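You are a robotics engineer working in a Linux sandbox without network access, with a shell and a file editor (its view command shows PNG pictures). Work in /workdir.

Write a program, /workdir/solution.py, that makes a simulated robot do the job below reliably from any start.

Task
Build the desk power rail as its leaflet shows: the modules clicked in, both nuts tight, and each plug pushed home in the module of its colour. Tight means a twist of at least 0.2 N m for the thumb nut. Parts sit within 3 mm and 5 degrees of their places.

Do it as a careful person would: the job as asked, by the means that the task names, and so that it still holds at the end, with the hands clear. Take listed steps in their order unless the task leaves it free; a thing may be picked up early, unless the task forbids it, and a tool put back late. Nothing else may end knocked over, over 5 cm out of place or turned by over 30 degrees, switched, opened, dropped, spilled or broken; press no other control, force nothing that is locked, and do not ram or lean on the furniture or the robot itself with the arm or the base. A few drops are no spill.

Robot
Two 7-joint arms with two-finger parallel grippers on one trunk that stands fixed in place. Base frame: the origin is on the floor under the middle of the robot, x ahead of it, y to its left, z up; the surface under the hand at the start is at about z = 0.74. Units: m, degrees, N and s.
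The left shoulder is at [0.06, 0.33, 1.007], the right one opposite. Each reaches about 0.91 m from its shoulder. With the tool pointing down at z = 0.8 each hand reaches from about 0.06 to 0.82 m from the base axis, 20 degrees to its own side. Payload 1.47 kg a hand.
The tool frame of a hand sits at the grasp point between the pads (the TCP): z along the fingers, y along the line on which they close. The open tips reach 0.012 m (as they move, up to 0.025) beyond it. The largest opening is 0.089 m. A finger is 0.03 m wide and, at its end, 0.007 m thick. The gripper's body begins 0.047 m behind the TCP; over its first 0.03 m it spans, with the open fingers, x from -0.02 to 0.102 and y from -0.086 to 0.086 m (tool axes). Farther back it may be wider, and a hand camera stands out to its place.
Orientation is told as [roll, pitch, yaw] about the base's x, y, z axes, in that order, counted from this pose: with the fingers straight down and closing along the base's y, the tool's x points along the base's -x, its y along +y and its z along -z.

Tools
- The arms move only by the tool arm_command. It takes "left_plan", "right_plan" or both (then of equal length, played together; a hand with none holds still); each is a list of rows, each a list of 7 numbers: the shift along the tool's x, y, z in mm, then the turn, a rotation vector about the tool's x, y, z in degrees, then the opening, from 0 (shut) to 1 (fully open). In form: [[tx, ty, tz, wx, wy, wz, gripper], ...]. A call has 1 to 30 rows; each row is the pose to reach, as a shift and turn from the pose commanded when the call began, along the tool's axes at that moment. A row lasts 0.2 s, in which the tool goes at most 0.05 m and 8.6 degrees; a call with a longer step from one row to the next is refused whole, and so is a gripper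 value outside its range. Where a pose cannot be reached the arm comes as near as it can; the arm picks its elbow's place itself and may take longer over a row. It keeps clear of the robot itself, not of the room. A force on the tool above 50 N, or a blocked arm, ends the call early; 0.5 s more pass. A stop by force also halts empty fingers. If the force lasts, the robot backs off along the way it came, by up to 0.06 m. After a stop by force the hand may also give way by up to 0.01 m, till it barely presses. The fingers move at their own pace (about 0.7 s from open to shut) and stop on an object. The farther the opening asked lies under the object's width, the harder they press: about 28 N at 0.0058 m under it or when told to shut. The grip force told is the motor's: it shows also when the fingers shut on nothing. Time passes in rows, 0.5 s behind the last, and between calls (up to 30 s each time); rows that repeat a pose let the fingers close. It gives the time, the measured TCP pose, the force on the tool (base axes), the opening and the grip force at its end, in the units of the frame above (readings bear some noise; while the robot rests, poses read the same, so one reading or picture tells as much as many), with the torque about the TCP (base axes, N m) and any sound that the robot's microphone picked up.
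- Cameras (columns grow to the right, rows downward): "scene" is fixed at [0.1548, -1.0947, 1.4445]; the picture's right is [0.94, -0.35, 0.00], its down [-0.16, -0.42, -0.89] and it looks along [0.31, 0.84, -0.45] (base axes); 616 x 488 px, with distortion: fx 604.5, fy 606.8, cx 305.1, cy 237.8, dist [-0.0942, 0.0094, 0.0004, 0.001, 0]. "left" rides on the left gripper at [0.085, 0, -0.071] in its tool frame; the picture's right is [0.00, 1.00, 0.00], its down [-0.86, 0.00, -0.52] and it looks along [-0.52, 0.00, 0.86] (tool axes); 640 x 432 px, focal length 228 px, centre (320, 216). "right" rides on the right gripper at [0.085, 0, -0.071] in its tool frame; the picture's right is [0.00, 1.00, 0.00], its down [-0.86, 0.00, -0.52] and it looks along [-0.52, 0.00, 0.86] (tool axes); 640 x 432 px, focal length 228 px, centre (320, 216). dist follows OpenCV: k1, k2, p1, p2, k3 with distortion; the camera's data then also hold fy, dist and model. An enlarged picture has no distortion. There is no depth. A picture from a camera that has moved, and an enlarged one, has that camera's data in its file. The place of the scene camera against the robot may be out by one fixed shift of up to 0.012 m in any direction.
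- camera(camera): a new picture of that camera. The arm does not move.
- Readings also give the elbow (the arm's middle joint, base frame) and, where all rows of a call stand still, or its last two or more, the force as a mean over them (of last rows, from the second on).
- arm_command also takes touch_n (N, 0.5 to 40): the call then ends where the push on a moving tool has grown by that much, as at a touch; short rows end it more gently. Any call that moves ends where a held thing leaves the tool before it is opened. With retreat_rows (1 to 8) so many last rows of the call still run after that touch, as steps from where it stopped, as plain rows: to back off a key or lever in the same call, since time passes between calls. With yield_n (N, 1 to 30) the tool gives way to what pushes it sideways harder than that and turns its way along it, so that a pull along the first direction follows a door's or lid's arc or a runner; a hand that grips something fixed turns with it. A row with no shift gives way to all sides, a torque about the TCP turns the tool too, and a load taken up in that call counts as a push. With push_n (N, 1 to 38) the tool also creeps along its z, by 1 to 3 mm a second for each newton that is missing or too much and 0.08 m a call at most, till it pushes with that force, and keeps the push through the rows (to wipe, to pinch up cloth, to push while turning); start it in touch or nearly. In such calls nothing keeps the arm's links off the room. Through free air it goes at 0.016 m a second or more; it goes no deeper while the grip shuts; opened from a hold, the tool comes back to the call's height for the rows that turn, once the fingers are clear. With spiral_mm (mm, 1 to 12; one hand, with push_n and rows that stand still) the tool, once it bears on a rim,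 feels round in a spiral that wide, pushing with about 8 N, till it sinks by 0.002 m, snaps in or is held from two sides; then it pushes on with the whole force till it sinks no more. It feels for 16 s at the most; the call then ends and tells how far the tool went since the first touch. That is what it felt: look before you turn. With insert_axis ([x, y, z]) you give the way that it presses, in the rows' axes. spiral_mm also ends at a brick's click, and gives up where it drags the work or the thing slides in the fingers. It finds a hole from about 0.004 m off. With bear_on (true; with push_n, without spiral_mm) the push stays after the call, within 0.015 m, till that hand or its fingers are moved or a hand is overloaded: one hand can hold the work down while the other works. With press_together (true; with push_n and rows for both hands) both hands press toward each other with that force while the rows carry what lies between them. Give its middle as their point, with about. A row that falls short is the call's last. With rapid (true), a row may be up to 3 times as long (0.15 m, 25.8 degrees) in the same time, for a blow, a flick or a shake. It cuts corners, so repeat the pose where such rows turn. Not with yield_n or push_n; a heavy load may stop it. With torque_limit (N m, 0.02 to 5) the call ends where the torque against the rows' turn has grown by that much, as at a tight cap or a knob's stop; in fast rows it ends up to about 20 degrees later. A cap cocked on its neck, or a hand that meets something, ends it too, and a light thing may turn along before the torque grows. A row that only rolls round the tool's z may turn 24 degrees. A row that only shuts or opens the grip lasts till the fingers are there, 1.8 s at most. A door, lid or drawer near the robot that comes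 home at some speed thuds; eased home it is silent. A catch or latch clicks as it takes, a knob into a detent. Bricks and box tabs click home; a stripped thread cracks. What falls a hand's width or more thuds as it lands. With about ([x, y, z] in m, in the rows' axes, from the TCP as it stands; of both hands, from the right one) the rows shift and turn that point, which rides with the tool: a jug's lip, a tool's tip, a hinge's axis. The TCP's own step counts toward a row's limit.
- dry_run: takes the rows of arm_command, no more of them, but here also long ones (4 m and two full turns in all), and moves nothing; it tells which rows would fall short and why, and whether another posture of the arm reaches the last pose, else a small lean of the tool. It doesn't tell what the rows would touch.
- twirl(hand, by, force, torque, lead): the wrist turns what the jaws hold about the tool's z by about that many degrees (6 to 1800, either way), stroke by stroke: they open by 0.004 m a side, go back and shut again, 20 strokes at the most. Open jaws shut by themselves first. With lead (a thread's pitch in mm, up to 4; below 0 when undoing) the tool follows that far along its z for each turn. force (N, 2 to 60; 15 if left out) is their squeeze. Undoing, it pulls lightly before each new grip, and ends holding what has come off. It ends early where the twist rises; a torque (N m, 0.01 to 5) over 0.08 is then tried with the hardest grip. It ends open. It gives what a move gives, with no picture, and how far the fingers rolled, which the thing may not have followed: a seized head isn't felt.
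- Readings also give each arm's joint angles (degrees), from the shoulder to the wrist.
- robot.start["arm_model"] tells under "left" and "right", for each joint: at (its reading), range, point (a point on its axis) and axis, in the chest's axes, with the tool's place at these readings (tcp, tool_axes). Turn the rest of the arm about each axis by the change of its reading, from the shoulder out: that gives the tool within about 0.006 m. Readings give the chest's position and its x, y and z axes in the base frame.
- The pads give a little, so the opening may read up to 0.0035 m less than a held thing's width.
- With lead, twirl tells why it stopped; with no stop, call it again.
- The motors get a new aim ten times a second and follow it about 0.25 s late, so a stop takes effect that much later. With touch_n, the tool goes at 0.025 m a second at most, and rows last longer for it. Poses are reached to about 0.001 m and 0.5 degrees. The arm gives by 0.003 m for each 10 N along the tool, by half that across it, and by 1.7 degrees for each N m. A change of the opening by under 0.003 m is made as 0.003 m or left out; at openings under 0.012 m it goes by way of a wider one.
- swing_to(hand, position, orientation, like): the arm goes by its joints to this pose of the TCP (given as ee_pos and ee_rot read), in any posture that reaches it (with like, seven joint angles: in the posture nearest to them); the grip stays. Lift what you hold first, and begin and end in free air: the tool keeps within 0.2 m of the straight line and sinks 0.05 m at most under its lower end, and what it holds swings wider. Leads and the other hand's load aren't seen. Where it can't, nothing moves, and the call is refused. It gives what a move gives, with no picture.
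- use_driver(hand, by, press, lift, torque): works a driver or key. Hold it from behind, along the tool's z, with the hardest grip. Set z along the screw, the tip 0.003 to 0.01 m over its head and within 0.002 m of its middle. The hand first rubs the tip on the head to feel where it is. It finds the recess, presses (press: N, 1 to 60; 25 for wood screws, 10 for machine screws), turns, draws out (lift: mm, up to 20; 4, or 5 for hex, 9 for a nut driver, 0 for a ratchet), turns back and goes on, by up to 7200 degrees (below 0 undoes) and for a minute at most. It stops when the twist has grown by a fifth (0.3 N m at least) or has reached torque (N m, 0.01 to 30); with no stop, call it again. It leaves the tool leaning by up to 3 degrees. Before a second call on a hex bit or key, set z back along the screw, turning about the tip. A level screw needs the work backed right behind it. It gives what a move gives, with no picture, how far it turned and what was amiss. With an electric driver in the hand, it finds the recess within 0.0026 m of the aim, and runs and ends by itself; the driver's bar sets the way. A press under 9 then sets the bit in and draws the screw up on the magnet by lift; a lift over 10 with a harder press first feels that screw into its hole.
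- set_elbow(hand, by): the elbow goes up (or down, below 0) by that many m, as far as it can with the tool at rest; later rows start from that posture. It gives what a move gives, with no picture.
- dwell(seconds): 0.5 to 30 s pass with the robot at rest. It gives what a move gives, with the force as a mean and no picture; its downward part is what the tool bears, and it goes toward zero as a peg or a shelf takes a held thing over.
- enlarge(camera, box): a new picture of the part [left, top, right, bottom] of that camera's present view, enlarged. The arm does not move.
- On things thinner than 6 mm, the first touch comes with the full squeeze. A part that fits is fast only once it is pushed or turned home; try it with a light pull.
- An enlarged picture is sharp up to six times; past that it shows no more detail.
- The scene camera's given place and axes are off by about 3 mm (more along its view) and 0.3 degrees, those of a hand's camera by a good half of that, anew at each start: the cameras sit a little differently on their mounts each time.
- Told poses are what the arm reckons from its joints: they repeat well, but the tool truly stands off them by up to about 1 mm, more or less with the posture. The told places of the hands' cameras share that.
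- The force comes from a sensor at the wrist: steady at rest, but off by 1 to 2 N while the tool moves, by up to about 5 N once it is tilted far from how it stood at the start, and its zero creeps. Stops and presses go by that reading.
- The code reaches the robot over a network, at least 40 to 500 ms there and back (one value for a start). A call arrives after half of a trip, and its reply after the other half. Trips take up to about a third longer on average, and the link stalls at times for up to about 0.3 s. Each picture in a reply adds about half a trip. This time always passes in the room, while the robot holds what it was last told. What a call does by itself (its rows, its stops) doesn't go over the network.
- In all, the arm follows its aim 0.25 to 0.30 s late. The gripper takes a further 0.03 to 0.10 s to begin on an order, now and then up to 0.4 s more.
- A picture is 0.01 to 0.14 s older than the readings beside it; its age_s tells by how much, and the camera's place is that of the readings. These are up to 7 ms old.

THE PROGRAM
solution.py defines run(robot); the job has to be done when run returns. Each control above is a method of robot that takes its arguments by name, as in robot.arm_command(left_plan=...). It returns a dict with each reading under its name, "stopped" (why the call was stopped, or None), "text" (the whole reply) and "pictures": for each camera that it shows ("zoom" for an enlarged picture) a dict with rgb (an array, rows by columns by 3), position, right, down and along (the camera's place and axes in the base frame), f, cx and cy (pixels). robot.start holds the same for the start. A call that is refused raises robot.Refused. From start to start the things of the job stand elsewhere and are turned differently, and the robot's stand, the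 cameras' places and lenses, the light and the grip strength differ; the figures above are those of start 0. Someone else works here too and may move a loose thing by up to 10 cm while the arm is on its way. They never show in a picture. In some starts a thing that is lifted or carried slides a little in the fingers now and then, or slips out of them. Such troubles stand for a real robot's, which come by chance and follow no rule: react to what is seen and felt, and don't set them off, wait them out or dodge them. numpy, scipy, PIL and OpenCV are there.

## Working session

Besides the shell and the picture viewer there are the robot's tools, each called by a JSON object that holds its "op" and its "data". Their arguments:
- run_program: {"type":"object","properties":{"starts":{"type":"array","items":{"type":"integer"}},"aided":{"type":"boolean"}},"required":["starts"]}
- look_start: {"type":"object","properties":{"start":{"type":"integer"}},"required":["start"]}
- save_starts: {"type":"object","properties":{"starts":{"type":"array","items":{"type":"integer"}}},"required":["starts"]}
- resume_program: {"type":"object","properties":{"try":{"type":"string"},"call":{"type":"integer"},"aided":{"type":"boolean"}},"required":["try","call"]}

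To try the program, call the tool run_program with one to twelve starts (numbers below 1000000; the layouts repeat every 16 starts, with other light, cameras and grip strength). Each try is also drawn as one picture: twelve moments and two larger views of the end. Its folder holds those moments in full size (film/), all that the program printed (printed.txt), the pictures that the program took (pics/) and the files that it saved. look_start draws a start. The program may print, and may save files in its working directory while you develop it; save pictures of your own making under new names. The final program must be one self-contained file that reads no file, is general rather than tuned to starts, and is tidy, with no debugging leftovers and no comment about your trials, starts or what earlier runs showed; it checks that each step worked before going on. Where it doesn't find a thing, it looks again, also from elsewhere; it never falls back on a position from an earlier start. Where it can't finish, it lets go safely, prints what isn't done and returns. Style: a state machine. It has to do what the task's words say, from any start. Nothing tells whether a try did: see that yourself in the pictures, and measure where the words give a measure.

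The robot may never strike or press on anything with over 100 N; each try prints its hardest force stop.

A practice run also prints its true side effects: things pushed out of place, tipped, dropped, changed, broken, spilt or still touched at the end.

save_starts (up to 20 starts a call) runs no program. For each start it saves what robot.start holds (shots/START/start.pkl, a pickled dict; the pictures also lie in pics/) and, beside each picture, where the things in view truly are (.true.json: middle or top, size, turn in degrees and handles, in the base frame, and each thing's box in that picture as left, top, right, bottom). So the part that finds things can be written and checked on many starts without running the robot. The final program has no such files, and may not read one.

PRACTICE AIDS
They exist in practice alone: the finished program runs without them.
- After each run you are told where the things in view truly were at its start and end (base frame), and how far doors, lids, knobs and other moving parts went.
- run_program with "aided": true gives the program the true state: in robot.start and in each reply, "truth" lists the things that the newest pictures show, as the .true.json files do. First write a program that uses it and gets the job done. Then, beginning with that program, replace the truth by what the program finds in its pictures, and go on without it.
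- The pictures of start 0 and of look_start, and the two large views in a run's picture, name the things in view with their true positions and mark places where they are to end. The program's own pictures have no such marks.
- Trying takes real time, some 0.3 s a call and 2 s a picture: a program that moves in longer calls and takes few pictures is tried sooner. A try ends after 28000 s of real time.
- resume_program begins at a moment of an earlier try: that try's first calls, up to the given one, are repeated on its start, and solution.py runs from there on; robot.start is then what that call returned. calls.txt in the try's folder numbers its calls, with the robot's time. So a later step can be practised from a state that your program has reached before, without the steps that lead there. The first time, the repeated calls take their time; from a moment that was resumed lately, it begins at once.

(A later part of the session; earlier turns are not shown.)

```bash
cd /workdir && ls -la . src dev runs && wc -l src/*.py && cat src/a_geom.py src/b_kin.py
```

```text
.:
total 72
drwxr-xr-x  9 agent agent  4096 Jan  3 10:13 .
drwxr-xr-x 22 root  root   4096 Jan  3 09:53 ..
drwxr-xr-x  2 agent agent  4096 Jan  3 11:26 dev
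drwxr-xr-x  2 agent agent  4096 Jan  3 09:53 pics
drwxr-xr-x 16 agent agent  4096 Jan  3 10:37 runs
drwxr-xr-x 18 agent agent  4096 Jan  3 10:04 shots
-rw-r--r--  1 agent agent 28950 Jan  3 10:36 solution.py
drwxr-xr-x  2 agent agent  4096 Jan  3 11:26 src
drwxr-xr-x  3 agent agent  4096 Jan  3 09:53 start0
-rw-r--r--  1 agent agent   524 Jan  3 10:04 tools_truth.py
drwxr-xr-x  2 agent agent  4096 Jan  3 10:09 view

dev:
total 128
drwxr-xr-x 2 agent agent 4096 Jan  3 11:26 .
drwxr-xr-x 9 agent agent 4096 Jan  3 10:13 ..
-rw-r--r-- 1 agent agent 2583 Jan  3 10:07 base.py
-rw-r--r-- 1 agent agent 1524 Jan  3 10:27 common.py
-rw-r--r-- 1 agent agent  723 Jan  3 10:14 dbg.py
-rw-r--r-- 1 agent agent 1209 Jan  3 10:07 e1.py
-rw-r--r-- 1 agent agent 1276 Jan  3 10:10 e2.py
-rw-r--r-- 1 agent agent 2827 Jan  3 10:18 e3.py
-rw-r--r-- 1 agent agent 2493 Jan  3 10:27 e4.py
-rw-r--r-- 1 agent agent 4775 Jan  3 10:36 e5.py
-rw-r--r-- 1 agent agent 7534 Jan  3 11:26 lib.py
-rw-r--r-- 1 agent agent 1841 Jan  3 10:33 models0.py
-rw-r--r-- 1 agent agent 1167 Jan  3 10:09 mont.py
-rw-r--r-- 1 agent agent  801 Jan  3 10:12 t1.py
-rw-r--r-- 1 agent agent 1658 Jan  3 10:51 t10.py
-rw-r--r-- 1 agent agent 1267 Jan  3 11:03 t11.py
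-rw-r--r-- 1 agent agent 1621 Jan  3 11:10 t12.py
-rw-r--r-- 1 agent agent 1438 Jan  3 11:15 t13.py
-rw-r--r-- 1 agent agent 1176 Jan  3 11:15 t14.py
-rw-r--r-- 1 agent agent  745 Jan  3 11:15 t15.py
-rw-r--r-- 1 agent agent  873 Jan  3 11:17 t16.py
-rw-r--r-- 1 agent agent 3215 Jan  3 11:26 t17.py
-rw-r--r-- 1 agent agent  702 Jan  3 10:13 t2.py
-rw-r--r-- 1 agent agent  910 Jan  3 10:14 t3.py
-rw-r--r-- 1 agent agent 1238 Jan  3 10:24 t4.py
-rw-r--r-- 1 agent agent 2844 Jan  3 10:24 t5.py
-rw-r--r-- 1 agent agent  377 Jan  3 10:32 t6.py
-rw-r--r-- 1 agent agent  711 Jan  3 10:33 t7.py
-rw-r--r-- 1 agent agent 2243 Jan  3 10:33 t8.py
-rw-r--r-- 1 agent agent  232 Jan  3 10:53 t9.py

runs:
total 64
drwxr-xr-x 16 agent agent 4096 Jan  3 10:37 .
drwxr-xr-x  9 agent agent 4096 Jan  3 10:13 ..
drwxr-xr-x  4 agent agent 4096 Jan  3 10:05 002_start0
drwxr-xr-x  4 agent agent 4096 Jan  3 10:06 003_start0
drwxr-xr-x  4 agent agent 4096 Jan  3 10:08 004_start0
drwxr-xr-x  4 agent agent 4096 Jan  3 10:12 005_start0
drwxr-xr-x  4 agent agent 4096 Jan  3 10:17 006_start0
drwxr-xr-x  4 agent agent 4096 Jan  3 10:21 007_start18
drwxr-xr-x  4 agent agent 4096 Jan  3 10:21 007_start21
drwxr-xr-x  4 agent agent 4096 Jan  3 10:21 007_start25
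drwxr-xr-x  4 agent agent 4096 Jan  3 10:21 007_start26
drwxr-xr-x  4 agent agent 4096 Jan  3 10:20 007_start28
drwxr-xr-x  4 agent agent 4096 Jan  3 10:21 007_start30
drwxr-xr-x  4 agent agent 4096 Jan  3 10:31 008_start0
drwxr-xr-x  4 agent agent 4096 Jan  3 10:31 008_start25
drwxr-xr-x  4 agent agent 4096 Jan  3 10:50 009_start0

src:
total 96
drwxr-xr-x 2 agent agent  4096 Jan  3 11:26 .
drwxr-xr-x 9 agent agent  4096 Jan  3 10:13 ..
-rw-r--r-- 1 agent agent  1917 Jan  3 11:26 a_geom.py
-rw-r--r-- 1 agent agent  3491 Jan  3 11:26 b_kin.py
-rw-r--r-- 1 agent agent 10000 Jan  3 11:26 c_arm.py
-rw-r--r-- 1 agent agent  6294 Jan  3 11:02 d_shape.py
-rw-r--r-- 1 agent agent  5625 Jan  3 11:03 e_fit.py
-rw-r--r-- 1 agent agent  7416 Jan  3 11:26 f_kit.py
-rw-r--r-- 1 agent agent 14143 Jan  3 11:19 g_sight.py
-rw-r--r-- 1 agent agent 11513 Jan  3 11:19 h_bench.py
-rw-r--r-- 1 agent agent 14987 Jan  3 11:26 i_plan.py
   79 src/a_geom.py
   66 src/b_kin.py
  221 src/c_arm.py
  128 src/d_shape.py
  106 src/e_fit.py
  136 src/f_kit.py
  268 src/g_sight.py
  194 src/h_bench.py
  252 src/i_plan.py
 1450 total
import collections
import enum
import functools
import itertools
import operator

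import cv2
import numpy as np
from scipy.optimize import linear_sum_assignment
from scipy.spatial.transform import Rotation

MM = 0.001
X, Y, Z = np.eye(3)
HANDS = ("left", "right")
FINGERS_DOWN = np.diag([-1.0, 1.0, -1.0])
HALF_TURN = np.diag([-1.0, -1.0, 1.0, 1.0])
first = operator.itemgetter(0)


# ---------------------------------------------------------------- geometry

def unit(v):
    v = np.asarray(v, float)
    return v / np.linalg.norm(v, axis=-1, keepdims=True)


def turn(axis, degrees):
    return Rotation.from_rotvec(unit(axis) * degrees, degrees=True).as_matrix()


def rotvec(R):
    """Rotation vector in degrees."""
    return Rotation.from_matrix(R).as_rotvec(degrees=True)


def angle(a, b):
    """Angle between two directions in degrees."""
    return np.degrees(np.arccos(np.clip(unit(a) @ unit(b), -1, 1)))


def align(a, b):
    """The least rotation that takes direction a to direction b."""
    axis = np.cross(a, b)
    if np.linalg.norm(axis) < 1e-9:
        return np.eye(3) if np.dot(a, b) > 0 else turn(np.cross(a, [0.6, 0.8, 0.01]), 180)
    return turn(axis, angle(a, b))


def pose(p=(0, 0, 0), R=np.eye(3)):
    T = np.eye(4)
    T[:3, :3], T[:3, 3] = R, p
    return T


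def inverse(T):
    return pose(-T[:3, :3].T @ T[:3, 3], T[:3, :3].T)


def apply(T, points):
    return np.asarray(points) @ T[:3, :3].T + T[:3, 3]


def shifted(T, by):
    return pose(T[:3, 3] + by, T[:3, :3])


def apart(A, B):
    """Distance and angle between two poses."""
    return (np.linalg.norm(A[:3, 3] - B[:3, 3]),
            np.linalg.norm(rotvec(A[:3, :3].T @ B[:3, :3])))


def heading(T):
    return np.degrees(np.arctan2(T[1, 0], T[0, 0]))


def hand_down(yaw, lean=0.0):
    """Fingers down, leaning by `lean` so that the camera's side rises."""
    return turn(Z, yaw) @ FINGERS_DOWN @ turn(Y, lean)


# -------------------------------------------------------------- kinematics

class Kinematics:
    """One arm's chain, solved for many poses at once (angles in radians)."""

    def __init__(self, model, chest):
        self.q0 = np.radians(model["at"])
        self.low, self.high = np.radians(model["range"]).T
        self.axes = unit(np.array(model["axis"]) @ chest[:3, :3].T)
        self.points = apply(chest, model["point"])
        self.tool = chest @ pose(model["tcp"], np.array(model["tool_axes"]).T)
        self.shoulder = self.points[0]

    def forward(self, q):
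        """Tool rotations and places, and each joint's axis and point."""
        n = len(q)
        R, t = np.tile(np.eye(3), (n, 1, 1)), np.zeros((n, 3))
        axes, points = np.empty((n, 7, 3)), np.empty((n, 7, 3))
        for j, (a, p) in enumerate(zip(self.axes, self.points)):
            axes[:, j], points[:, j] = R @ a, R @ p + t
            K = np.cross(np.eye(3), a)
            d = (q[:, j] - self.q0[j])[:, None, None]
            R = R @ (np.eye(3) + np.sin(d) * K + (1 - np.cos(d)) * (K @ K))
            t = points[:, j] - R @ p
        return R @ self.tool[:3, :3], R @ self.tool[:3, 3] + t, axes, points

    def converge(self, targets, q, rounds, settle=0.3):
        """Damped least squares that draws the elbow upward; gives joints and misses."""
        q = q.copy()
        for _ in range(rounds + 1):
            R, t, axes, points = self.forward(q)
            spin = Rotation.from_matrix(targets[:, :3, :3] @ R.transpose(0, 2, 1)).as_rotvec()
            miss = np.hstack([targets[:, :3, 3] - t, 0.2 * spin])
            J = np.concatenate([np.cross(axes, t[:, None] - points), 0.2 * axes], axis=2)
            size = np.linalg.norm(miss, axis=1)
            damping = (1e-5 + 0.05 * size ** 2)[:, None, None] * np.eye(6)
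            pull = np.zeros_like(q)
            pull[:, 2] = -settle * q[:, 2]
            rest = miss - np.einsum("njk,nj->nk", J, pull)
            step = pull + (J @ np.linalg.solve(J.transpose(0, 2, 1) @ J + damping, rest[..., None]))[..., 0]
            step *= np.minimum(1, 0.5 / (np.abs(step).max(axis=1, keepdims=True) + 1e-9))
            q[:, :6] = np.clip(q + step, self.low, self.high)[:, :6]
            q[:, 6] += step[:, 6]
        return q, size

    def slack(self, q):
        """Least room left to a joint's end (degrees) or to the stretched or folded arm (mm)."""
        ends = np.degrees(np.minimum(q - self.low, self.high - q)).min(axis=1)
        wrist = self.forward(q)[3][:, 4] - self.shoulder
        stretch, fold = 0.648 - np.linalg.norm(wrist, axis=1), np.hypot(*wrist[:, :2].T) - 0.17
        return np.minimum(ends, np.minimum(stretch, fold) / MM)

    def solve(self, targets):
        """An elbow-up posture for each target and its slack (negative: out of reach)."""
        targets = np.asarray(targets)
        wrist = targets[:, :3, 3] - 0.25 * targets[:, :3, 2] - self.shoulder
        q = np.tile(np.radians([0.0, 10, 0, 80, 0, 70, 0]), (len(targets), 1))
        q[:, 0] = np.arctan2(wrist[:, 1], wrist[:, 0]) * self.axes[0][2]
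        R = self.forward(q)[0]
        twist = Rotation.from_matrix(R.transpose(0, 2, 1) @ targets[:, :3, :3]).as_quat()
        q[:, 6] += 2 * np.arctan2(twist[:, 2], twist[:, 3]) * np.sign(self.axes[6] @ self.tool[:3, 2])
        q, miss = self.converge(targets, q, 25)
        q[:, 6] = (q[:, 6] + np.pi) % (2 * np.pi) - np.pi
        return q, np.where(miss < 1 * MM, self.slack(q), -1.0)
```

```bash
cd /workdir && cat src/c_arm.py src/d_shape.py
```

```text
# ---------------------------------------------------------- arms and cameras

FULL_GAP = 88.8 * MM
ROW_SHIFT, ROW_TURN = 40 * MM, 8.0
NOMINAL_MOUNT = pose([0.085, 0, -0.071], np.array([Y, -unit([0.8563, 0, 0.5165]), unit([-0.5165, 0, 0.8563])]).T)


class Setback(Exception):
    """A step did not work out; the state machine looks again and retries."""


class Dropped(Setback):
    """The part has left the fingers."""


class Picture:
    """A pinhole picture with the pose of its camera and of the hand that took it."""

    def __init__(self, shot, camera, tool, gap, balance=(0.0, 0.0)):
        self.rgb, self.balance = shot["rgb"], np.asarray(balance)
        self.f, self.centre = shot["f"], np.array([shot["cx"], shot["cy"]])
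        self.camera, self.tool, self.gap, self.fingers = camera, tool, gap, finger_shape(gap)
        self.size = np.array(self.rgb.shape[1::-1])
        self.field = EdgeField(self)

    @property
    def eye(self):
        return self.camera[:3, 3]

    def project(self, points):
        local = (np.asarray(points) - self.eye) @ self.camera[:3, :3]
        return self.centre + self.f * local[..., :2] / np.maximum(local[..., 2:], 1e-3) - 0.5

    def rays(self, pixels):
        flat = (np.asarray(pixels) + 0.5 - self.centre) / self.f
        return np.concatenate([flat, np.ones_like(flat[..., :1])], axis=-1) @ self.camera[:3, :3].T

    def at_height(self, pixels, z):
        rays = self.rays(pixels)
        return self.eye + rays * (z - self.eye[2]) / rays[..., 2:]


class Link:
    """The robot's calls, keeping the newest readings and a count of the snaps heard."""

    def __init__(self, robot):
        self.robot, self.readings, self.snaps = robot, robot.start, 0

    def __call__(self, name, **arguments):
        try:
            reply = getattr(self.robot, name)(**arguments)
        except self.robot.Refused as refusal:
            raise Setback(f"{name} was refused: {refusal}") from refusal
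        if "left_ee_pos" in reply:
            self.readings = reply
        self.snaps += any(line.startswith("heard") and "snap" in line for line in reply["text"].splitlines())
        return reply


class Arm:
    """One arm with its gripper and camera."""

    def __init__(self, link, side):
        self.link, self.side = link, side
        self.sign = 1 if side == "left" else -1
        start = link.readings
        chest = pose(start["chest position"], np.array(start["chest axes"]).T)
        self.chain = Kinematics(start["arm_model"][side], chest)
        self.aim, self.opening = self.tool, FULL_GAP
        self.mount, self.told_mounts, self.balance = NOMINAL_MOUNT, [], np.zeros(2)

    def read(self, name):
        return self.link.readings[f"{self.side}_{name}"]

    @property
    def tool(self):
        R = Rotation.from_euler("xyz", self.read("ee_rot"), degrees=True).as_matrix()
        return pose(self.read("ee_pos"), R @ FINGERS_DOWN)

    @property
    def joints(self):
        return np.radians(self.read("joint angles"))

    @property
    def gap(self):
        return self.read("finger_gap")

    @property
    def force(self):
        return np.array(self.read("contact_force"))

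    def play(self, poses, **options):
        """Run through the poses, a row each; tells whether a touch or a search ended the call."""
        while poses:
            local = [inverse(self.aim) @ T for T in poses[:30]]
            wide = [i for i, T in enumerate(local) if i and np.linalg.norm(rotvec(T[:3, :3])) > 165]
            rows = [[*map(float, T[:3, 3] / MM), *map(float, rotvec(T[:3, :3])), float(self.opening / FULL_GAP)]
                    for T in local[:min(wide, default=30)]]
            reply = self.link("arm_command", **{f"{self.side}_plan": rows}, **options)
            self.aim, poses, stop = poses[len(rows) - 1], poses[len(rows):], reply["stopped"] or ""
            if "on the row's line" in stop:
                self.aim = pose(self.tool[:3, 3], self.aim[:3, :3])
            elif stop or "out of reach" in reply["text"] or "push_n" in options:
                self.aim = self.tool
            if "left the tool" in stop:
                raise Dropped("the part slipped from the fingers")
            if "out of reach" in reply["text"] or stop and not options:
                raise Setback(stop or "a pose was out of reach")
            if stop:
                return True
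        return False

    def path(self, goal, start=None, step=ROW_SHIFT, wind=0):
        """Rows on a straight line that start and end gently; `wind` adds whole turns."""
        start = self.aim if start is None else start
        tilts = [align(-Z, T[:3, 2]) for T in (start, goal)]
        yaw = rotvec(tilts[1].T @ goal[:3, :3] @ start[:3, :3].T @ tilts[0])[2] + 360 * wind
        leans = [rotvec(t) for t in tilts]
        shift = goal[:3, 3] - start[:3, 3]
        way, sweep = np.linalg.norm(shift) + 1e-9, abs(yaw) + np.linalg.norm(leans[1] - leans[0]) + 1e-9
        length = max(way / step, sweep / ROW_TURN, 1e-6)
        ease = min(1.0, length * min(3 * MM / way, 1.5 / sweep))
        marks = [0.0]
        while marks[-1] < length - 1e-9:
            left = length - marks[-1]
            marks.append(marks[-1] + (left if left < 1.7 * ease and len(marks) > 1 else
                                      min(1.0, ease + 1.5 * marks[-1], max(ease, 0.55 * left), left)))
        poses = []
        for s in 1 - np.array(marks[-2::-1]) / length:
            lean = Rotation.from_rotvec(leans[0] + s * (leans[1] - leans[0]), degrees=True).as_matrix()
            poses.append(pose(start[:3, 3] + s * shift, lean @ turn(Z, s * yaw) @ tilts[0].T @ start[:3, :3]))
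        return poses

    def arrive(self, poses):
        """Play a path through free air, and make up for what the aim has drifted under load."""
        self.play(poses)
        shift, twist = apart(self.tool, poses[-1])
        if shift > 1.8 * MM or twist > 1.2:
            self.aim = self.tool if twist > 1.2 else pose(self.tool[:3, 3], self.aim[:3, :3])
            self.play(self.path(poses[-1]))

    def line(self, goal):
        self.arrive(self.path(goal))

    def feel(self, shift, force=4):
        """Shift the tool slowly until it touches something; tells whether it did."""
        return self.play(self.path(shifted(self.aim, shift), step=5 * MM), touch_n=force)

    def push(self, force, **options):
        """Bear straight down with this force."""
        down = self.aim[:3, :3].T @ -Z
        self.play([self.aim] * 6, push_n=force, insert_axis=down.tolist(), **options)

    def unload(self):
        """Take back the arm's wind-up after a push."""
        self.play(self.path(shifted(self.aim, max(self.force[2], 0) * 0.45 * MM * Z)))
        self.aim = pose(self.tool[:3, 3], self.aim[:3, :3])

    def set_opening(self, gap):
        gap = float(np.clip(gap, 0, FULL_GAP))
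        if abs(gap - self.opening) > 1 * MM:
            self.opening = gap
            self.play([self.aim])

    def follows(self, poses):
        """The least slack of the joints along these poses, from the present posture."""
        q, least = self.joints[None], []
        for T in poses[::-3][::-1]:
            q, miss = self.chain.converge(T[None], q, 4, settle=0.02)
            least.append(self.chain.slack(q)[0] if miss[0] < 2 * MM else -90.0)
        return min(least[len(least) // 4:])

    def swing(self, goal):
        q, _ = self.chain.solve([goal])
        euler = Rotation.from_matrix(goal[:3, :3] @ FINGERS_DOWN).as_euler("xyz", degrees=True)
        reply = self.link("swing_to", hand=self.side, position=goal[:3, 3].tolist(),
                          orientation=euler.tolist(), like=np.degrees(q[0]).tolist())
        self.aim = self.tool if reply["stopped"] else goal

    def twirl(self, degrees, **options):
        """Turn a nut stroke by stroke; tells whether the twist rose to the torque asked for."""
        reply = self.link("twirl", hand=self.side, by=degrees, **options)
        self.aim, self.opening = self.tool, self.gap
        return "rose to the torque" in reply["text"]

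    def wrap(self, shot):
        axes = np.array([shot["right"], shot["down"], shot["along"]]).T
        told = pose(shot["position"], Rotation.from_matrix(axes).as_matrix())
        self.told_mounts.append(inverse(self.tool) @ told)
        mounts = np.array(self.told_mounts)
        mean = pose(mounts[:, :3, 3].mean(axis=0), Rotation.from_matrix(mounts[:, :3, :3]).mean().as_matrix())
        tool = told @ inverse(mean)
        return Picture(shot, tool @ self.mount, tool, self.gap, self.balance)

    def picture(self, pixel=(320, 216), zoom=1.0):
        """A picture, enlarged round a pixel of the full view."""
        if zoom <= 1:
            return self.wrap(self.link("camera", camera=self.side)["pictures"][self.side])
        half = np.array([320, 216]) / zoom
        middle = np.clip(pixel, half, np.array([640, 432]) - half)
        box = [*map(float, middle - half), *map(float, middle + half)]
        return self.wrap(self.link("enlarge", camera=self.side, box=box)["pictures"]["zoom"])

    def close_up(self, point, span):
        """A picture that shows about `span` metres from top to bottom round the point."""
        local = apply(inverse(self.tool @ self.mount), point)
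        zoom = np.clip(432 * local[2] / (228 * span), 1.0, 6.0)
        return self.picture(np.array([320, 216]) + 228 * local[:2] / local[2], zoom)

    def calibrate(self):
        """Find how the camera sits on the hand, from the edges of the open finger tips."""
        pictures = [self.picture((column, 300), 4) for column in (210, 430)]
        for picture in pictures:
            picture.camera = NOMINAL_MOUNT
        starts = [pose(NOMINAL_MOUNT[:3, 2] * k * MM) for k in (-3, 0, 3)]
        score, T = max((fit(FINGER_TIPS, T, pictures, WIDE + FINE, (5, 5, 5, 0.15, 0.15, 0.15))[::-1] for T in starts), key=first)
        if score > 0.3:
            self.mount = inverse(T) @ NOMINAL_MOUNT
        return score > 0.3


# ------------------------------------------------------------------ shapes

def box(x, y, z):
    """Limits in mm; a single number is a width about the middle."""
    return np.array([(-v / 2, v / 2) if np.isscalar(v) else v for v in (x, y, z)], float).T * MM


def stroke(a, b, spacing):
    """Points along a segment, with their tangents."""
    a, b = np.asarray(a, float), np.asarray(b, float)
    n = max(2, round(np.linalg.norm(b - a) / spacing))
    return np.hstack([a + np.outer((np.arange(n) + 0.5) / n, b - a), np.tile(unit(b - a), (n, 1))])


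def ring(x, y, z, diameter, n=16):
    """Points of a level circle (mm), with their tangents."""
    t = (np.arange(n) + 0.5) * 2 * np.pi / n
    out = np.column_stack([np.cos(t), np.sin(t), 0 * t])
    return np.hstack([(np.array([x, y, z]) + out * diameter / 2) * MM, np.cross(Z, out)])


def frame(x, y, z, spacing=2 * MM):
    """Points of a level rectangle (mm), with their tangents."""
    (x0, y0, _), (x1, y1, _) = box(x, y, 0)
    corners = [(x0, y0, z * MM), (x1, y0, z * MM), (x1, y1, z * MM), (x0, y1, z * MM)]
    return np.vstack([stroke(corners[i - 1], corners[i], spacing) for i in range(4)])


def box_edges(limits, spacing):
    parts = []
    for axis in range(3):
        others = [i for i in range(3) if i != axis]
        for sides in itertools.product((0, 1), repeat=2):
            ends = limits.copy()
            ends[:, others] = limits[sides, others]
            parts.append(stroke(*ends, spacing))
    return np.vstack(parts)


def lengthwise(half, y, z, spacing=4 * MM):
    """The two lines along x at plus and minus y (mm)."""
    return np.vstack([stroke(np.array([-half, s * y, z]) * MM, np.array([half, s * y, z]) * MM, spacing) for s in (-1, 1)])


def crosswise(places, half, z, spacing=2.5 * MM):
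    """Lines along y at these x (mm)."""
    return np.vstack([stroke(np.array([x, -half, z]) * MM, np.array([x, half, z]) * MM, spacing) for x in places])


def corners(limits):
    return np.array(list(itertools.product(*np.transpose(limits))))


class Shape:
    """Boxes and upright cylinders, with the edges by which they are recognised.

    `marks` are further edges; a `bare` shape has no others on its boxes. With `rounding`
    the first box has round edges, of which only the silhouette shows.
    """

    def __init__(self, boxes=(), drums=(), marks=(), bare=False, rounding=0.0, spacing=2.5 * MM):
        self.boxes = np.reshape(boxes, (-1, 2, 3))
        self.drums = np.reshape(drums, (-1, 2, 3))
        self.solids = np.concatenate([self.boxes, self.drums])
        self.bounds = np.array([self.solids[:, 0].min(axis=0), self.solids[:, 1].max(axis=0)])
        self.middle = self.bounds.mean(axis=0)
        self.radius = np.linalg.norm(self.bounds[1] - self.middle)
        self.rounding, self.spacing, self.sketches = rounding, spacing, {}
        rims = [ring(*d.mean(axis=0)[:2] / MM, z / MM, (d[1, 0] - d[0, 0]) / MM, 24) for d in self.drums for z in d[:, 2]]
        self.hull = np.vstack([corners(b) for b in self.boxes] + [r[:, :3] for r in rims])
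        lines = [np.zeros((0, 6)), *marks]
        if rounding:
            self.core = box_edges(self.boxes[0] + [[rounding], [-rounding]], spacing / 2)
            self.solids[0] += [[0.3 * rounding], [-0.3 * rounding]]
        if not bare:
            lines += [box_edges(b, spacing) for b in self.boxes[bool(rounding):]] + rims
        self.lines = np.vstack(lines)

    def hides(self, eye, points, grow=-0.05 * MM):
        """Which points a solid hides from the eye (all in the shape's frame)."""
        way = (eye - points)[:, None] + 1e-12
        low, high = self.solids[:, 0] - grow, self.solids[:, 1] + grow
        a, b = (low - points[:, None]) / way, (high - points[:, None]) / way
        enter, leave = np.minimum(a, b).max(axis=2), np.maximum(a, b).min(axis=2)
        for i in range(len(self.boxes), len(self.solids)):
            off, flat = points[:, :2] - self.solids[i].mean(axis=0)[:2], way[:, 0, :2]
            nearest = -(off * flat).sum(axis=1) / (flat ** 2).sum(axis=1)
            room = ((high[i, 0] - low[i, 0]) / 2) ** 2 - ((off + nearest[:, None] * flat) ** 2).sum(axis=1)
            half = np.sqrt(np.maximum(room, 0) / (flat ** 2).sum(axis=1))
            enter[:, i], leave[:, i] = np.maximum(enter[:, i], nearest - half), np.minimum(leave[:, i], nearest + half)
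        return (np.maximum(enter, 0) < np.minimum(leave, 1)).any(axis=1)

    def edges(self, eye):
        """The edge points that are seen from the eye, with their tangents."""
        lines = [self.lines]
        for low, high in self.drums:
            middle, r = (low + high) / 2, (high[0] - low[0]) / 2
            toward = (eye - middle) * [1, 1, 0] + [1e-9, 0, 0]
            cos = r / max(np.linalg.norm(toward), r)
            for side in (-1, 1):
                at = middle + r * (cos * unit(toward) + side * np.sqrt(1 - cos ** 2) * np.cross(Z, unit(toward)))
                lines.append(stroke([*at[:2], low[2]], [*at[:2], high[2]], self.spacing))
        lines = np.vstack(lines)
        lines = lines[~self.hides(eye, lines[:, :3])]
        if self.rounding:
            points, tangents = self.core[:, :3], self.core[:, 3:]
            outward = np.sign(points - self.boxes[0].mean(axis=0)) * (1 - np.abs(tangents))
            normals = unit(np.cross(tangents, eye - points) + 1e-12)
            normals *= np.sign((normals * outward).sum(axis=1, keepdims=True))
            silhouette = np.hstack([points + normals * self.rounding, tangents])
            lines = np.vstack([lines, silhouette[(normals * outward > -1e-6).all(axis=1)]])
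        return lines

    def sketch(self, eye):
        """A thinned set of the edges, kept for each rough direction of view."""
        key = tuple(np.round(6 * unit(eye - self.middle)))
        if key not in self.sketches:
            self.sketches[key] = self.edges(self.middle + (0.22 + 2 * self.radius) * unit(key))[::2]
        return self.sketches[key]

    def lowest(self, T):
        return apply(T, self.hull)[:, 2].min()

    def resting(self, R, place, level):
        """The pose with this rotation whose middle is over the place and foot at the level."""
        return pose([*(place[:2] - (R @ self.middle)[:2]), level - (self.hull @ R[2]).min()], R)
```

```bash
cd /workdir && cat src/e_fit.py src/f_kit.py
```

```text
# ---------------------------------------------------- fitting shapes to edges

class EdgeField:
    """Measures how far the nearest edge of a picture lies from expected edge points."""

    def __init__(self, picture):
        self.picture, self.levels = picture, {}

    def level(self, k):
        """The picture at 1 / 2**k of its size, and the slope that its grain alone gives."""
        if k not in self.levels:
            image = cv2.pyrDown(self.level(k - 1)[0]) if k else \
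                cv2.GaussianBlur(self.picture.rgb.astype(np.float32), (0, 0), 0.8)
            slope = np.linalg.norm(image[::3, 2:] - image[::3, :-2], axis=2) / 2
            self.levels[k] = image, float(np.percentile(slope, 35))
        return self.levels[k]

    def search(self, pixels, normals, reach):
        """Offsets along the normals (pixels) and the strengths (0 to 1) of the edges there."""
        k = int(np.clip(np.log2(max(reach, 1) / 3.5), 0, 3))
        image, grain = self.level(k)
        n = int(np.clip(np.ceil(reach / 2 ** k), 2, 9)) + 2
        steps = np.arange(-n, n + 1)
        grid = (pixels[:, None, None] / 2 ** k + steps[:, None] * normals[:, None, None]
                + np.array([-2.0, 0, 2])[:, None, None] * (normals[:, ::-1] * [1, -1])[:, None, None])
        grid = grid.reshape(len(pixels), -1, 2).astype(np.float32)
        values = cv2.remap(image, grid, None, cv2.INTER_LINEAR, borderMode=cv2.BORDER_REPLICATE)
        values = values.reshape(len(pixels), 3, -1, 3)
        across = values.mean(axis=1)
        slope = np.linalg.norm(across[:, 2:] - across[:, :-2], axis=2) / 2
        along = np.linalg.norm(values[:, 2, 2:-2] - values[:, 0, 2:-2], axis=2) / 4
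        before, peak, after = slope[:, :-2], slope[:, 1:-1], slope[:, 2:]
        offsets = (steps[2:-2] + np.clip(0.5 * (after - before) / (2 * peak - before - after + 1e-6), -0.5, 0.5)) * 2 ** k
        clear = np.maximum(peak - 1.5 * along - grain, 0) * ((peak >= before) & (peak >= after))
        strength = clear / (clear + 1.0 + grain)
        best = np.argmax(strength * np.exp(-(offsets / reach) ** 2 * 1.5), axis=1)
        rows = np.arange(len(pixels))
        return offsets[rows, best], strength[rows, best]


def no_screens(picture):
    return ()


def unscreened(picture, points, screens):
    """Which points lie in the picture and behind none of its (shape, pose, margin) screens."""
    pixels = picture.project(points)
    keep = ((pixels > 4) & (pixels < picture.size - 5)).all(axis=1)
    for screen, S, margin in screens(picture):
        back = inverse(S)
        keep[keep] = ~screen.hides(apply(back, picture.eye), apply(back, points[keep]), margin)
    return keep


def visible_edges(shape, T, picture, screens):
    lines = shape.edges(apply(inverse(T), picture.eye))
    return lines[unscreened(picture, apply(T, lines[:, :3]), screens)]


def measure(lines, T, picture, reach):
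    """For each edge point: its miss (m), the edge's strength and the way that a shift acts."""
    points, tangents = apply(T, lines[:, :3]), lines[:, 3:] @ T[:3, :3].T
    pixels = picture.project(points)
    run = picture.project(points + tangents * MM) - pixels
    normals = unit(run[:, ::-1] * [1, -1] + 1e-9)
    scale = ((points - picture.eye) @ picture.camera[:3, 2]) / picture.f
    offsets, strength = picture.field.search(pixels, normals, reach / np.median(scale))
    slant = ((pixels - picture.centre) * normals).sum(axis=1, keepdims=True) / picture.f
    ways = np.hstack([normals, -slant]) @ picture.camera[:3, :3].T
    length = np.minimum(np.linalg.norm(run, axis=1) * scale / MM, 1)
    return offsets * scale, strength, ways, length


WIDE, NEAR, FINE = (4, 4, 3, 2, 1.4, 1, 0.7), (2.5, 1.8, 1.2, 0.8, 0.6, 0.6), (1.0, 0.7, 0.6, 0.6)


def fit(shape, T, pictures, reaches=NEAR, leeway=None, screens=no_screens, axes=np.eye(3)):
    """Move the shape from pose T onto the pictures' edges.

    `reaches` are the search widths of the rounds (mm). `leeway` (mm and degrees, along
    `axes`) ties the result to T. Gives the pose and the share of edges that were found.
    """
    start, pivot = T, shape.middle
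    leeway = np.array([20] * 3 + [40] * 3 if leeway is None else leeway) * np.repeat([MM, np.pi / 180], 3)
    tie = np.kron(np.eye(2), axes.T) / leeway[:, None]
    pixel = min(np.linalg.norm(apply(T, pivot) - p.eye) / p.f for p in pictures)
    for i, reach in enumerate(np.maximum(np.array(reaches) * MM, 1.3 * min(pixel, MM))):
        if i % 3 == 0 or i == len(reaches) - 1:
            seen = [(p, visible_edges(shape, T, p, screens)) for p in pictures]
            seen = [(p, lines) for p, lines in seen if len(lines)]
        if not seen:
            return T, 0.0
        miss, strength, ways, length = map(np.concatenate, zip(*(measure(l, T, p, reach) for p, l in seen)))
        levers = (np.vstack([l[:, :3] for _, l in seen]) - pivot) @ T[:3, :3].T
        J = np.hstack([ways, np.cross(levers, ways)])
        drift = np.concatenate([apply(start, pivot) - apply(T, pivot), np.radians(rotvec(start[:3, :3] @ T[:3, :3].T))])
        step = np.zeros(6)
        for width in reach * np.array([1.0, 0.5, 0.35]):
            weight = length * strength / (1 + ((miss - J @ step) / width) ** 2) ** 2 / (1.5 * reach) ** 2
            step = np.linalg.solve((J.T * weight) @ J + tie.T @ tie, (J.T * weight) @ miss + tie.T @ tie @ drift)
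        R = Rotation.from_rotvec(step[3:]).as_matrix() @ T[:3, :3]
        T = pose(apply(T, pivot) + step[:3] - R @ pivot, R)
    found = strength * np.exp(-((miss - J @ step) / (0.6 * reach)) ** 2)
    return T, float(found @ length / length.sum())


# ------------------------------------------------------ the kit and its bench
# Sizes are in mm. The rail's frame lies on the board under the rail's middle, with x
# leading away from the mains end and y toward the leaflet. A part's frame lies under
# its middle and has the rail's axes once the part is in its place.

RAIL_GUESS = pose([0.55, 0, 0.758], turn(Z, -90))
TABLE, FLOOR, WALL_TOP, STUD_X, STUD_TOP = -18.0, 5.0, 16.0, 181.0, 43.0
MODULE_HEIGHT, BLOCK_HEIGHT, PLATE, HOLDER_TOP, HOLDER_Y = 28.0, 22.0, 3.0, 20.0, 180.0
RIDGES = (-161, -115, -69, -23, 23, 46, 69, 92, 115, 138, 161)

RAIL = Shape(
    boxes=[box(400, (s * 23, s * 26)[::s], (0, 13.4)) for s in (-1, 1)]
    + [box(400, (s * 24.5, s * 26)[::s], (0, 15.8)) for s in (-1, 1)]
    + [box(420, (s * 26.4, s * 37)[::s], (0, 7.4)) for s in (-1, 1)]
    + [box((s * 200.7, s * 210.2)[::s], 74, (0, 7.4)) for s in (-1, 1)],
    drums=[box((s * STUD_X - 3, s * STUD_X + 3), 6, (FLOOR, STUD_TOP - 1)) for s in (-1, 1)],
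    marks=[crosswise([x + s * 1.77 for x in RIDGES for s in (-1, 1)], 21, FLOOR),
           crosswise([-210.2, -200.7, 200.7, 210.2], 22, 7.4),
           *(lengthwise(196, y, z) for y, z in ((23, FLOOR), (23, 13.4), (24.5, 15.8), (26, 15.8), (37, 7.4))),
           *(ring(s * STUD_X, 0, STUD_TOP, 4, 12) for s in (-1, 1))],
    bare=True)

FASCIA = Shape(
    boxes=[box(400, (s * 20.4, s * 26)[::s], (8, 11)) for s in (-1, 1)]
    + [box(400, (s * 23, s * 26)[::s], (0, 8)) for s in (-1, 1)]
    + [box((s * 162, s * 200)[::s], 52, (8, 11)) for s in (-1, 1)],
    marks=[lengthwise(198, 26, 11), lengthwise(198, 26, 0), lengthwise(160, 20.4, 11),
           crosswise([-200, 200], 24, 11, 1.5 * MM), crosswise([-162, 162], 19, 11, 1.5 * MM),
           *(ring(s * STUD_X, 0, 11, 8) for s in (-1, 1))],
    bare=True)

BLOCK = Shape([box(33.6, 44.6, (0, BLOCK_HEIGHT))], marks=[ring(0, 0, z, 7.7) for z in (0, BLOCK_HEIGHT)])
NUT = Shape(drums=[box(25.2, 25.2, (5, 15)), box(14, 14, (0, 5))], marks=[ring(0, 0, z, 6.5) for z in (0, 15)])


def module(width, marks=(), extra=()):
    return Shape([box(width - 0.8, 44.8, (0.1, 21.6)), box(width, 39.3, (9.3, MODULE_HEIGHT)), *extra], marks=marks)


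def port(x, y):
    return module(22.2, [frame(x, y, MODULE_HEIGHT)])


def plug(x, y, height, pin):
    return Shape([box(x, y, (0, height)), pin], rounding=2 * MM)


SOCKET = module(44.9, [ring(0, 0, MODULE_HEIGHT, 34.6, 40), *(ring(0, y, MODULE_HEIGHT, 5.4, 10) for y in (-9.5, 9.5))])
SWITCH = module(44.9, extra=[box(15.4, 25.4, (MODULE_HEIGHT, 31.6))])
CHARGER = Shape([box(23.8, 35.6, (0, 34))], [box(4, (y - 2, y + 2), (-16, 0)) for y in (-9.5, 9.5)], rounding=2 * MM)

# Hue (degrees) and strength of each colour, on log channel ratios against a neutral grey.
COLOURS = {"red": (6, 1.05), "orange": (56, 1.1), "yellow": (82, 1.15), "gold": (77, 1.2),
           "green": (142, 0.87), "blue": (233, 0.72), "purple": (300, 0.67)}


class Part:
    """One loose thing of the kit: what it is, where it belongs and where it was last seen."""

    def __init__(self, name, kind, colour, shape, x, z, label=None, stand=None):
        self.name, self.kind, self.colour, self.shape = name, kind, colour, shape
        self.seat = pose(np.array([x, 0, z]) * MM)
        self.label, self.stand, self.looks = label, stand, (shape, colour)
        self.pose = self.last_seen = None
        self.placed = self.sure_of_way = False

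    @property
    def middle(self):
        return apply(self.pose, self.shape.middle)


def leaflet_parts():
    """The parts in the order of the leaflet's steps."""
    top = FLOOR + MODULE_HEIGHT
    plate = FLOOR + BLOCK_HEIGHT + PLATE
    return [
        Part("switch module", "module", "black", SWITCH, -138, FLOOR),
        Part("first white socket module", "module", "white", SOCKET, -92, FLOOR),
        Part("second white socket module", "module", "white", SOCKET, -46, FLOOR),
        Part("red socket module", "module", "red", SOCKET, 0, FLOOR, label="middle"),
        Part("blank module", "module", "white", module(22.2), 34.5, FLOOR),
        Part("usb module", "module", "orange", port(5.8, 13.3), 57.5, FLOOR, label="end"),
        Part("phone module", "module", "yellow", port(7.8, 10.4), 80.5, FLOOR, label="end"),
        Part("network module", "module", "blue", port(9.2, 12.9), 103.5, FLOOR, label="end"),
        Part("audio module", "module", "green", module(22.2, [ring(0, 0, MODULE_HEIGHT, 4, 10)]), 126.5, FLOOR, label="end"),
        Part("video module", "module", "purple", port(5.8, 15.3), 149.5, FLOOR, label="end"),
        Part("first end block", "block", "grey", BLOCK, -STUD_X, FLOOR),
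        Part("second end block", "block", "grey", BLOCK, STUD_X, FLOOR),
        Part("fascia", "fascia", "grey", FASCIA, 0, plate - 11),
        Part("first thumb nut", "nut", "gold", NUT, -STUD_X, plate),
        Part("second thumb nut", "nut", "gold", NUT, STUD_X, plate),
        Part("red charger", "plug", "red", CHARGER, 0, top, stand=-300),
        Part("usb stick", "plug", "orange", plug(8.8, 17.7, 26.5, box(4.5, 12, (-10, 0))), 57.5, top, stand=-240),
        Part("network tester", "plug", "blue", plug(13.8, 15.8, 28.5, box(8, 11.6, (-12, 0))), 103.5, top, stand=-185),
        Part("video stick", "plug", "purple", plug(11.8, 25.8, 40, box(4.5, 14, (-10, 0))), 149.5, top, stand=-130),
    ]


BOARD = Shape([box((-386, 390), (-76, 243), (-60, 0))], bare=True)
HOLDER = Shape([box((-325, -110), (155, 205), (0, HOLDER_TOP))])
CHANNEL = Shape([*RAIL.boxes, box(400, 46, (0, FLOOR))], RAIL.drums, bare=True)
CLOTH = Shape([box((-800, -412), (-140, 235), (-60, TABLE + 4))], bare=True)
FURNITURE = Shape([box((-800, 540), (-335, 258), (-80, TABLE)), box((560, 900), (-230, 300), (-80, 130))], bare=True)
LEAFLET = Shape([box(1400, (0, 420), (-40, 0))], bare=True)
LEAFLET_FOOT = pose(np.array([0, 256, TABLE]) * MM, turn(X, 60))
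SEARCH_AREA = box((-560, 545), (-320, 256), 2000)


def tip_depth(gap):
    """How far the finger tips reach beyond the TCP at this opening."""
    return np.sqrt(0.055 ** 2 - (0.035465 - (FULL_GAP - gap) / 2) ** 2) - 0.030039


def finger_boxes(gap, opening=None):
    """Pad, finger and two links on each side, over all gaps from `gap` up to `opening`."""
    opening = gap if opening is None else opening
    inner, outer, tip, back = gap / MM / 2, opening / MM / 2, tip_depth(gap) / MM - 1, tip_depth(opening) / MM - 1
    sizes = [(32.6, 0, 6.5, -38, 0), (17, 6, 12, -42, -7.5), (26, 0, 30, -70, -42), (26, 30, 48, -90, -53)]
    return np.array([box(x, (s * (inner + y0), s * (outer + y1))[::s], (back + z0, tip + z1))
                     for x, y0, y1, z0, z1 in sizes for s in (-1, 1)])


HAND_BOXES = np.array([box((-23, 29), 104, (-85, -47)), box(76, 104, (-160, -85)), box((-58, -30), 38, (-124, -82)),
                       box((73, 109), 50, (-102, -66)), box((30, 85), 30, (-130, -90)), box(100, 100, (-280, -160))])


def finger_shape(gap):
    return Shape([*finger_boxes(gap), box((-23, 29), 104, (-70, -47))], bare=True)


FINGER_TIPS = Shape([box(1, 1, (-60, -59))], bare=True, marks=[
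    stroke(np.array(a) * [MM, s * MM, MM], np.array(b) * [MM, s * MM, MM], spacing * MM) for s in (-1, 1)
    for a, b, spacing in (((16.3, 50.8, -2), (16.3, 50.8, 8), 0.5), ((15.3, 47.2, 10.6), (15.3, 49.8, 10.6), 0.15),
                          ((-11, 44.4, 11), (11, 44.4, 11), 1.0), ((-15, 44.4, -8), (-15, 44.4, 7), 0.8))])
```

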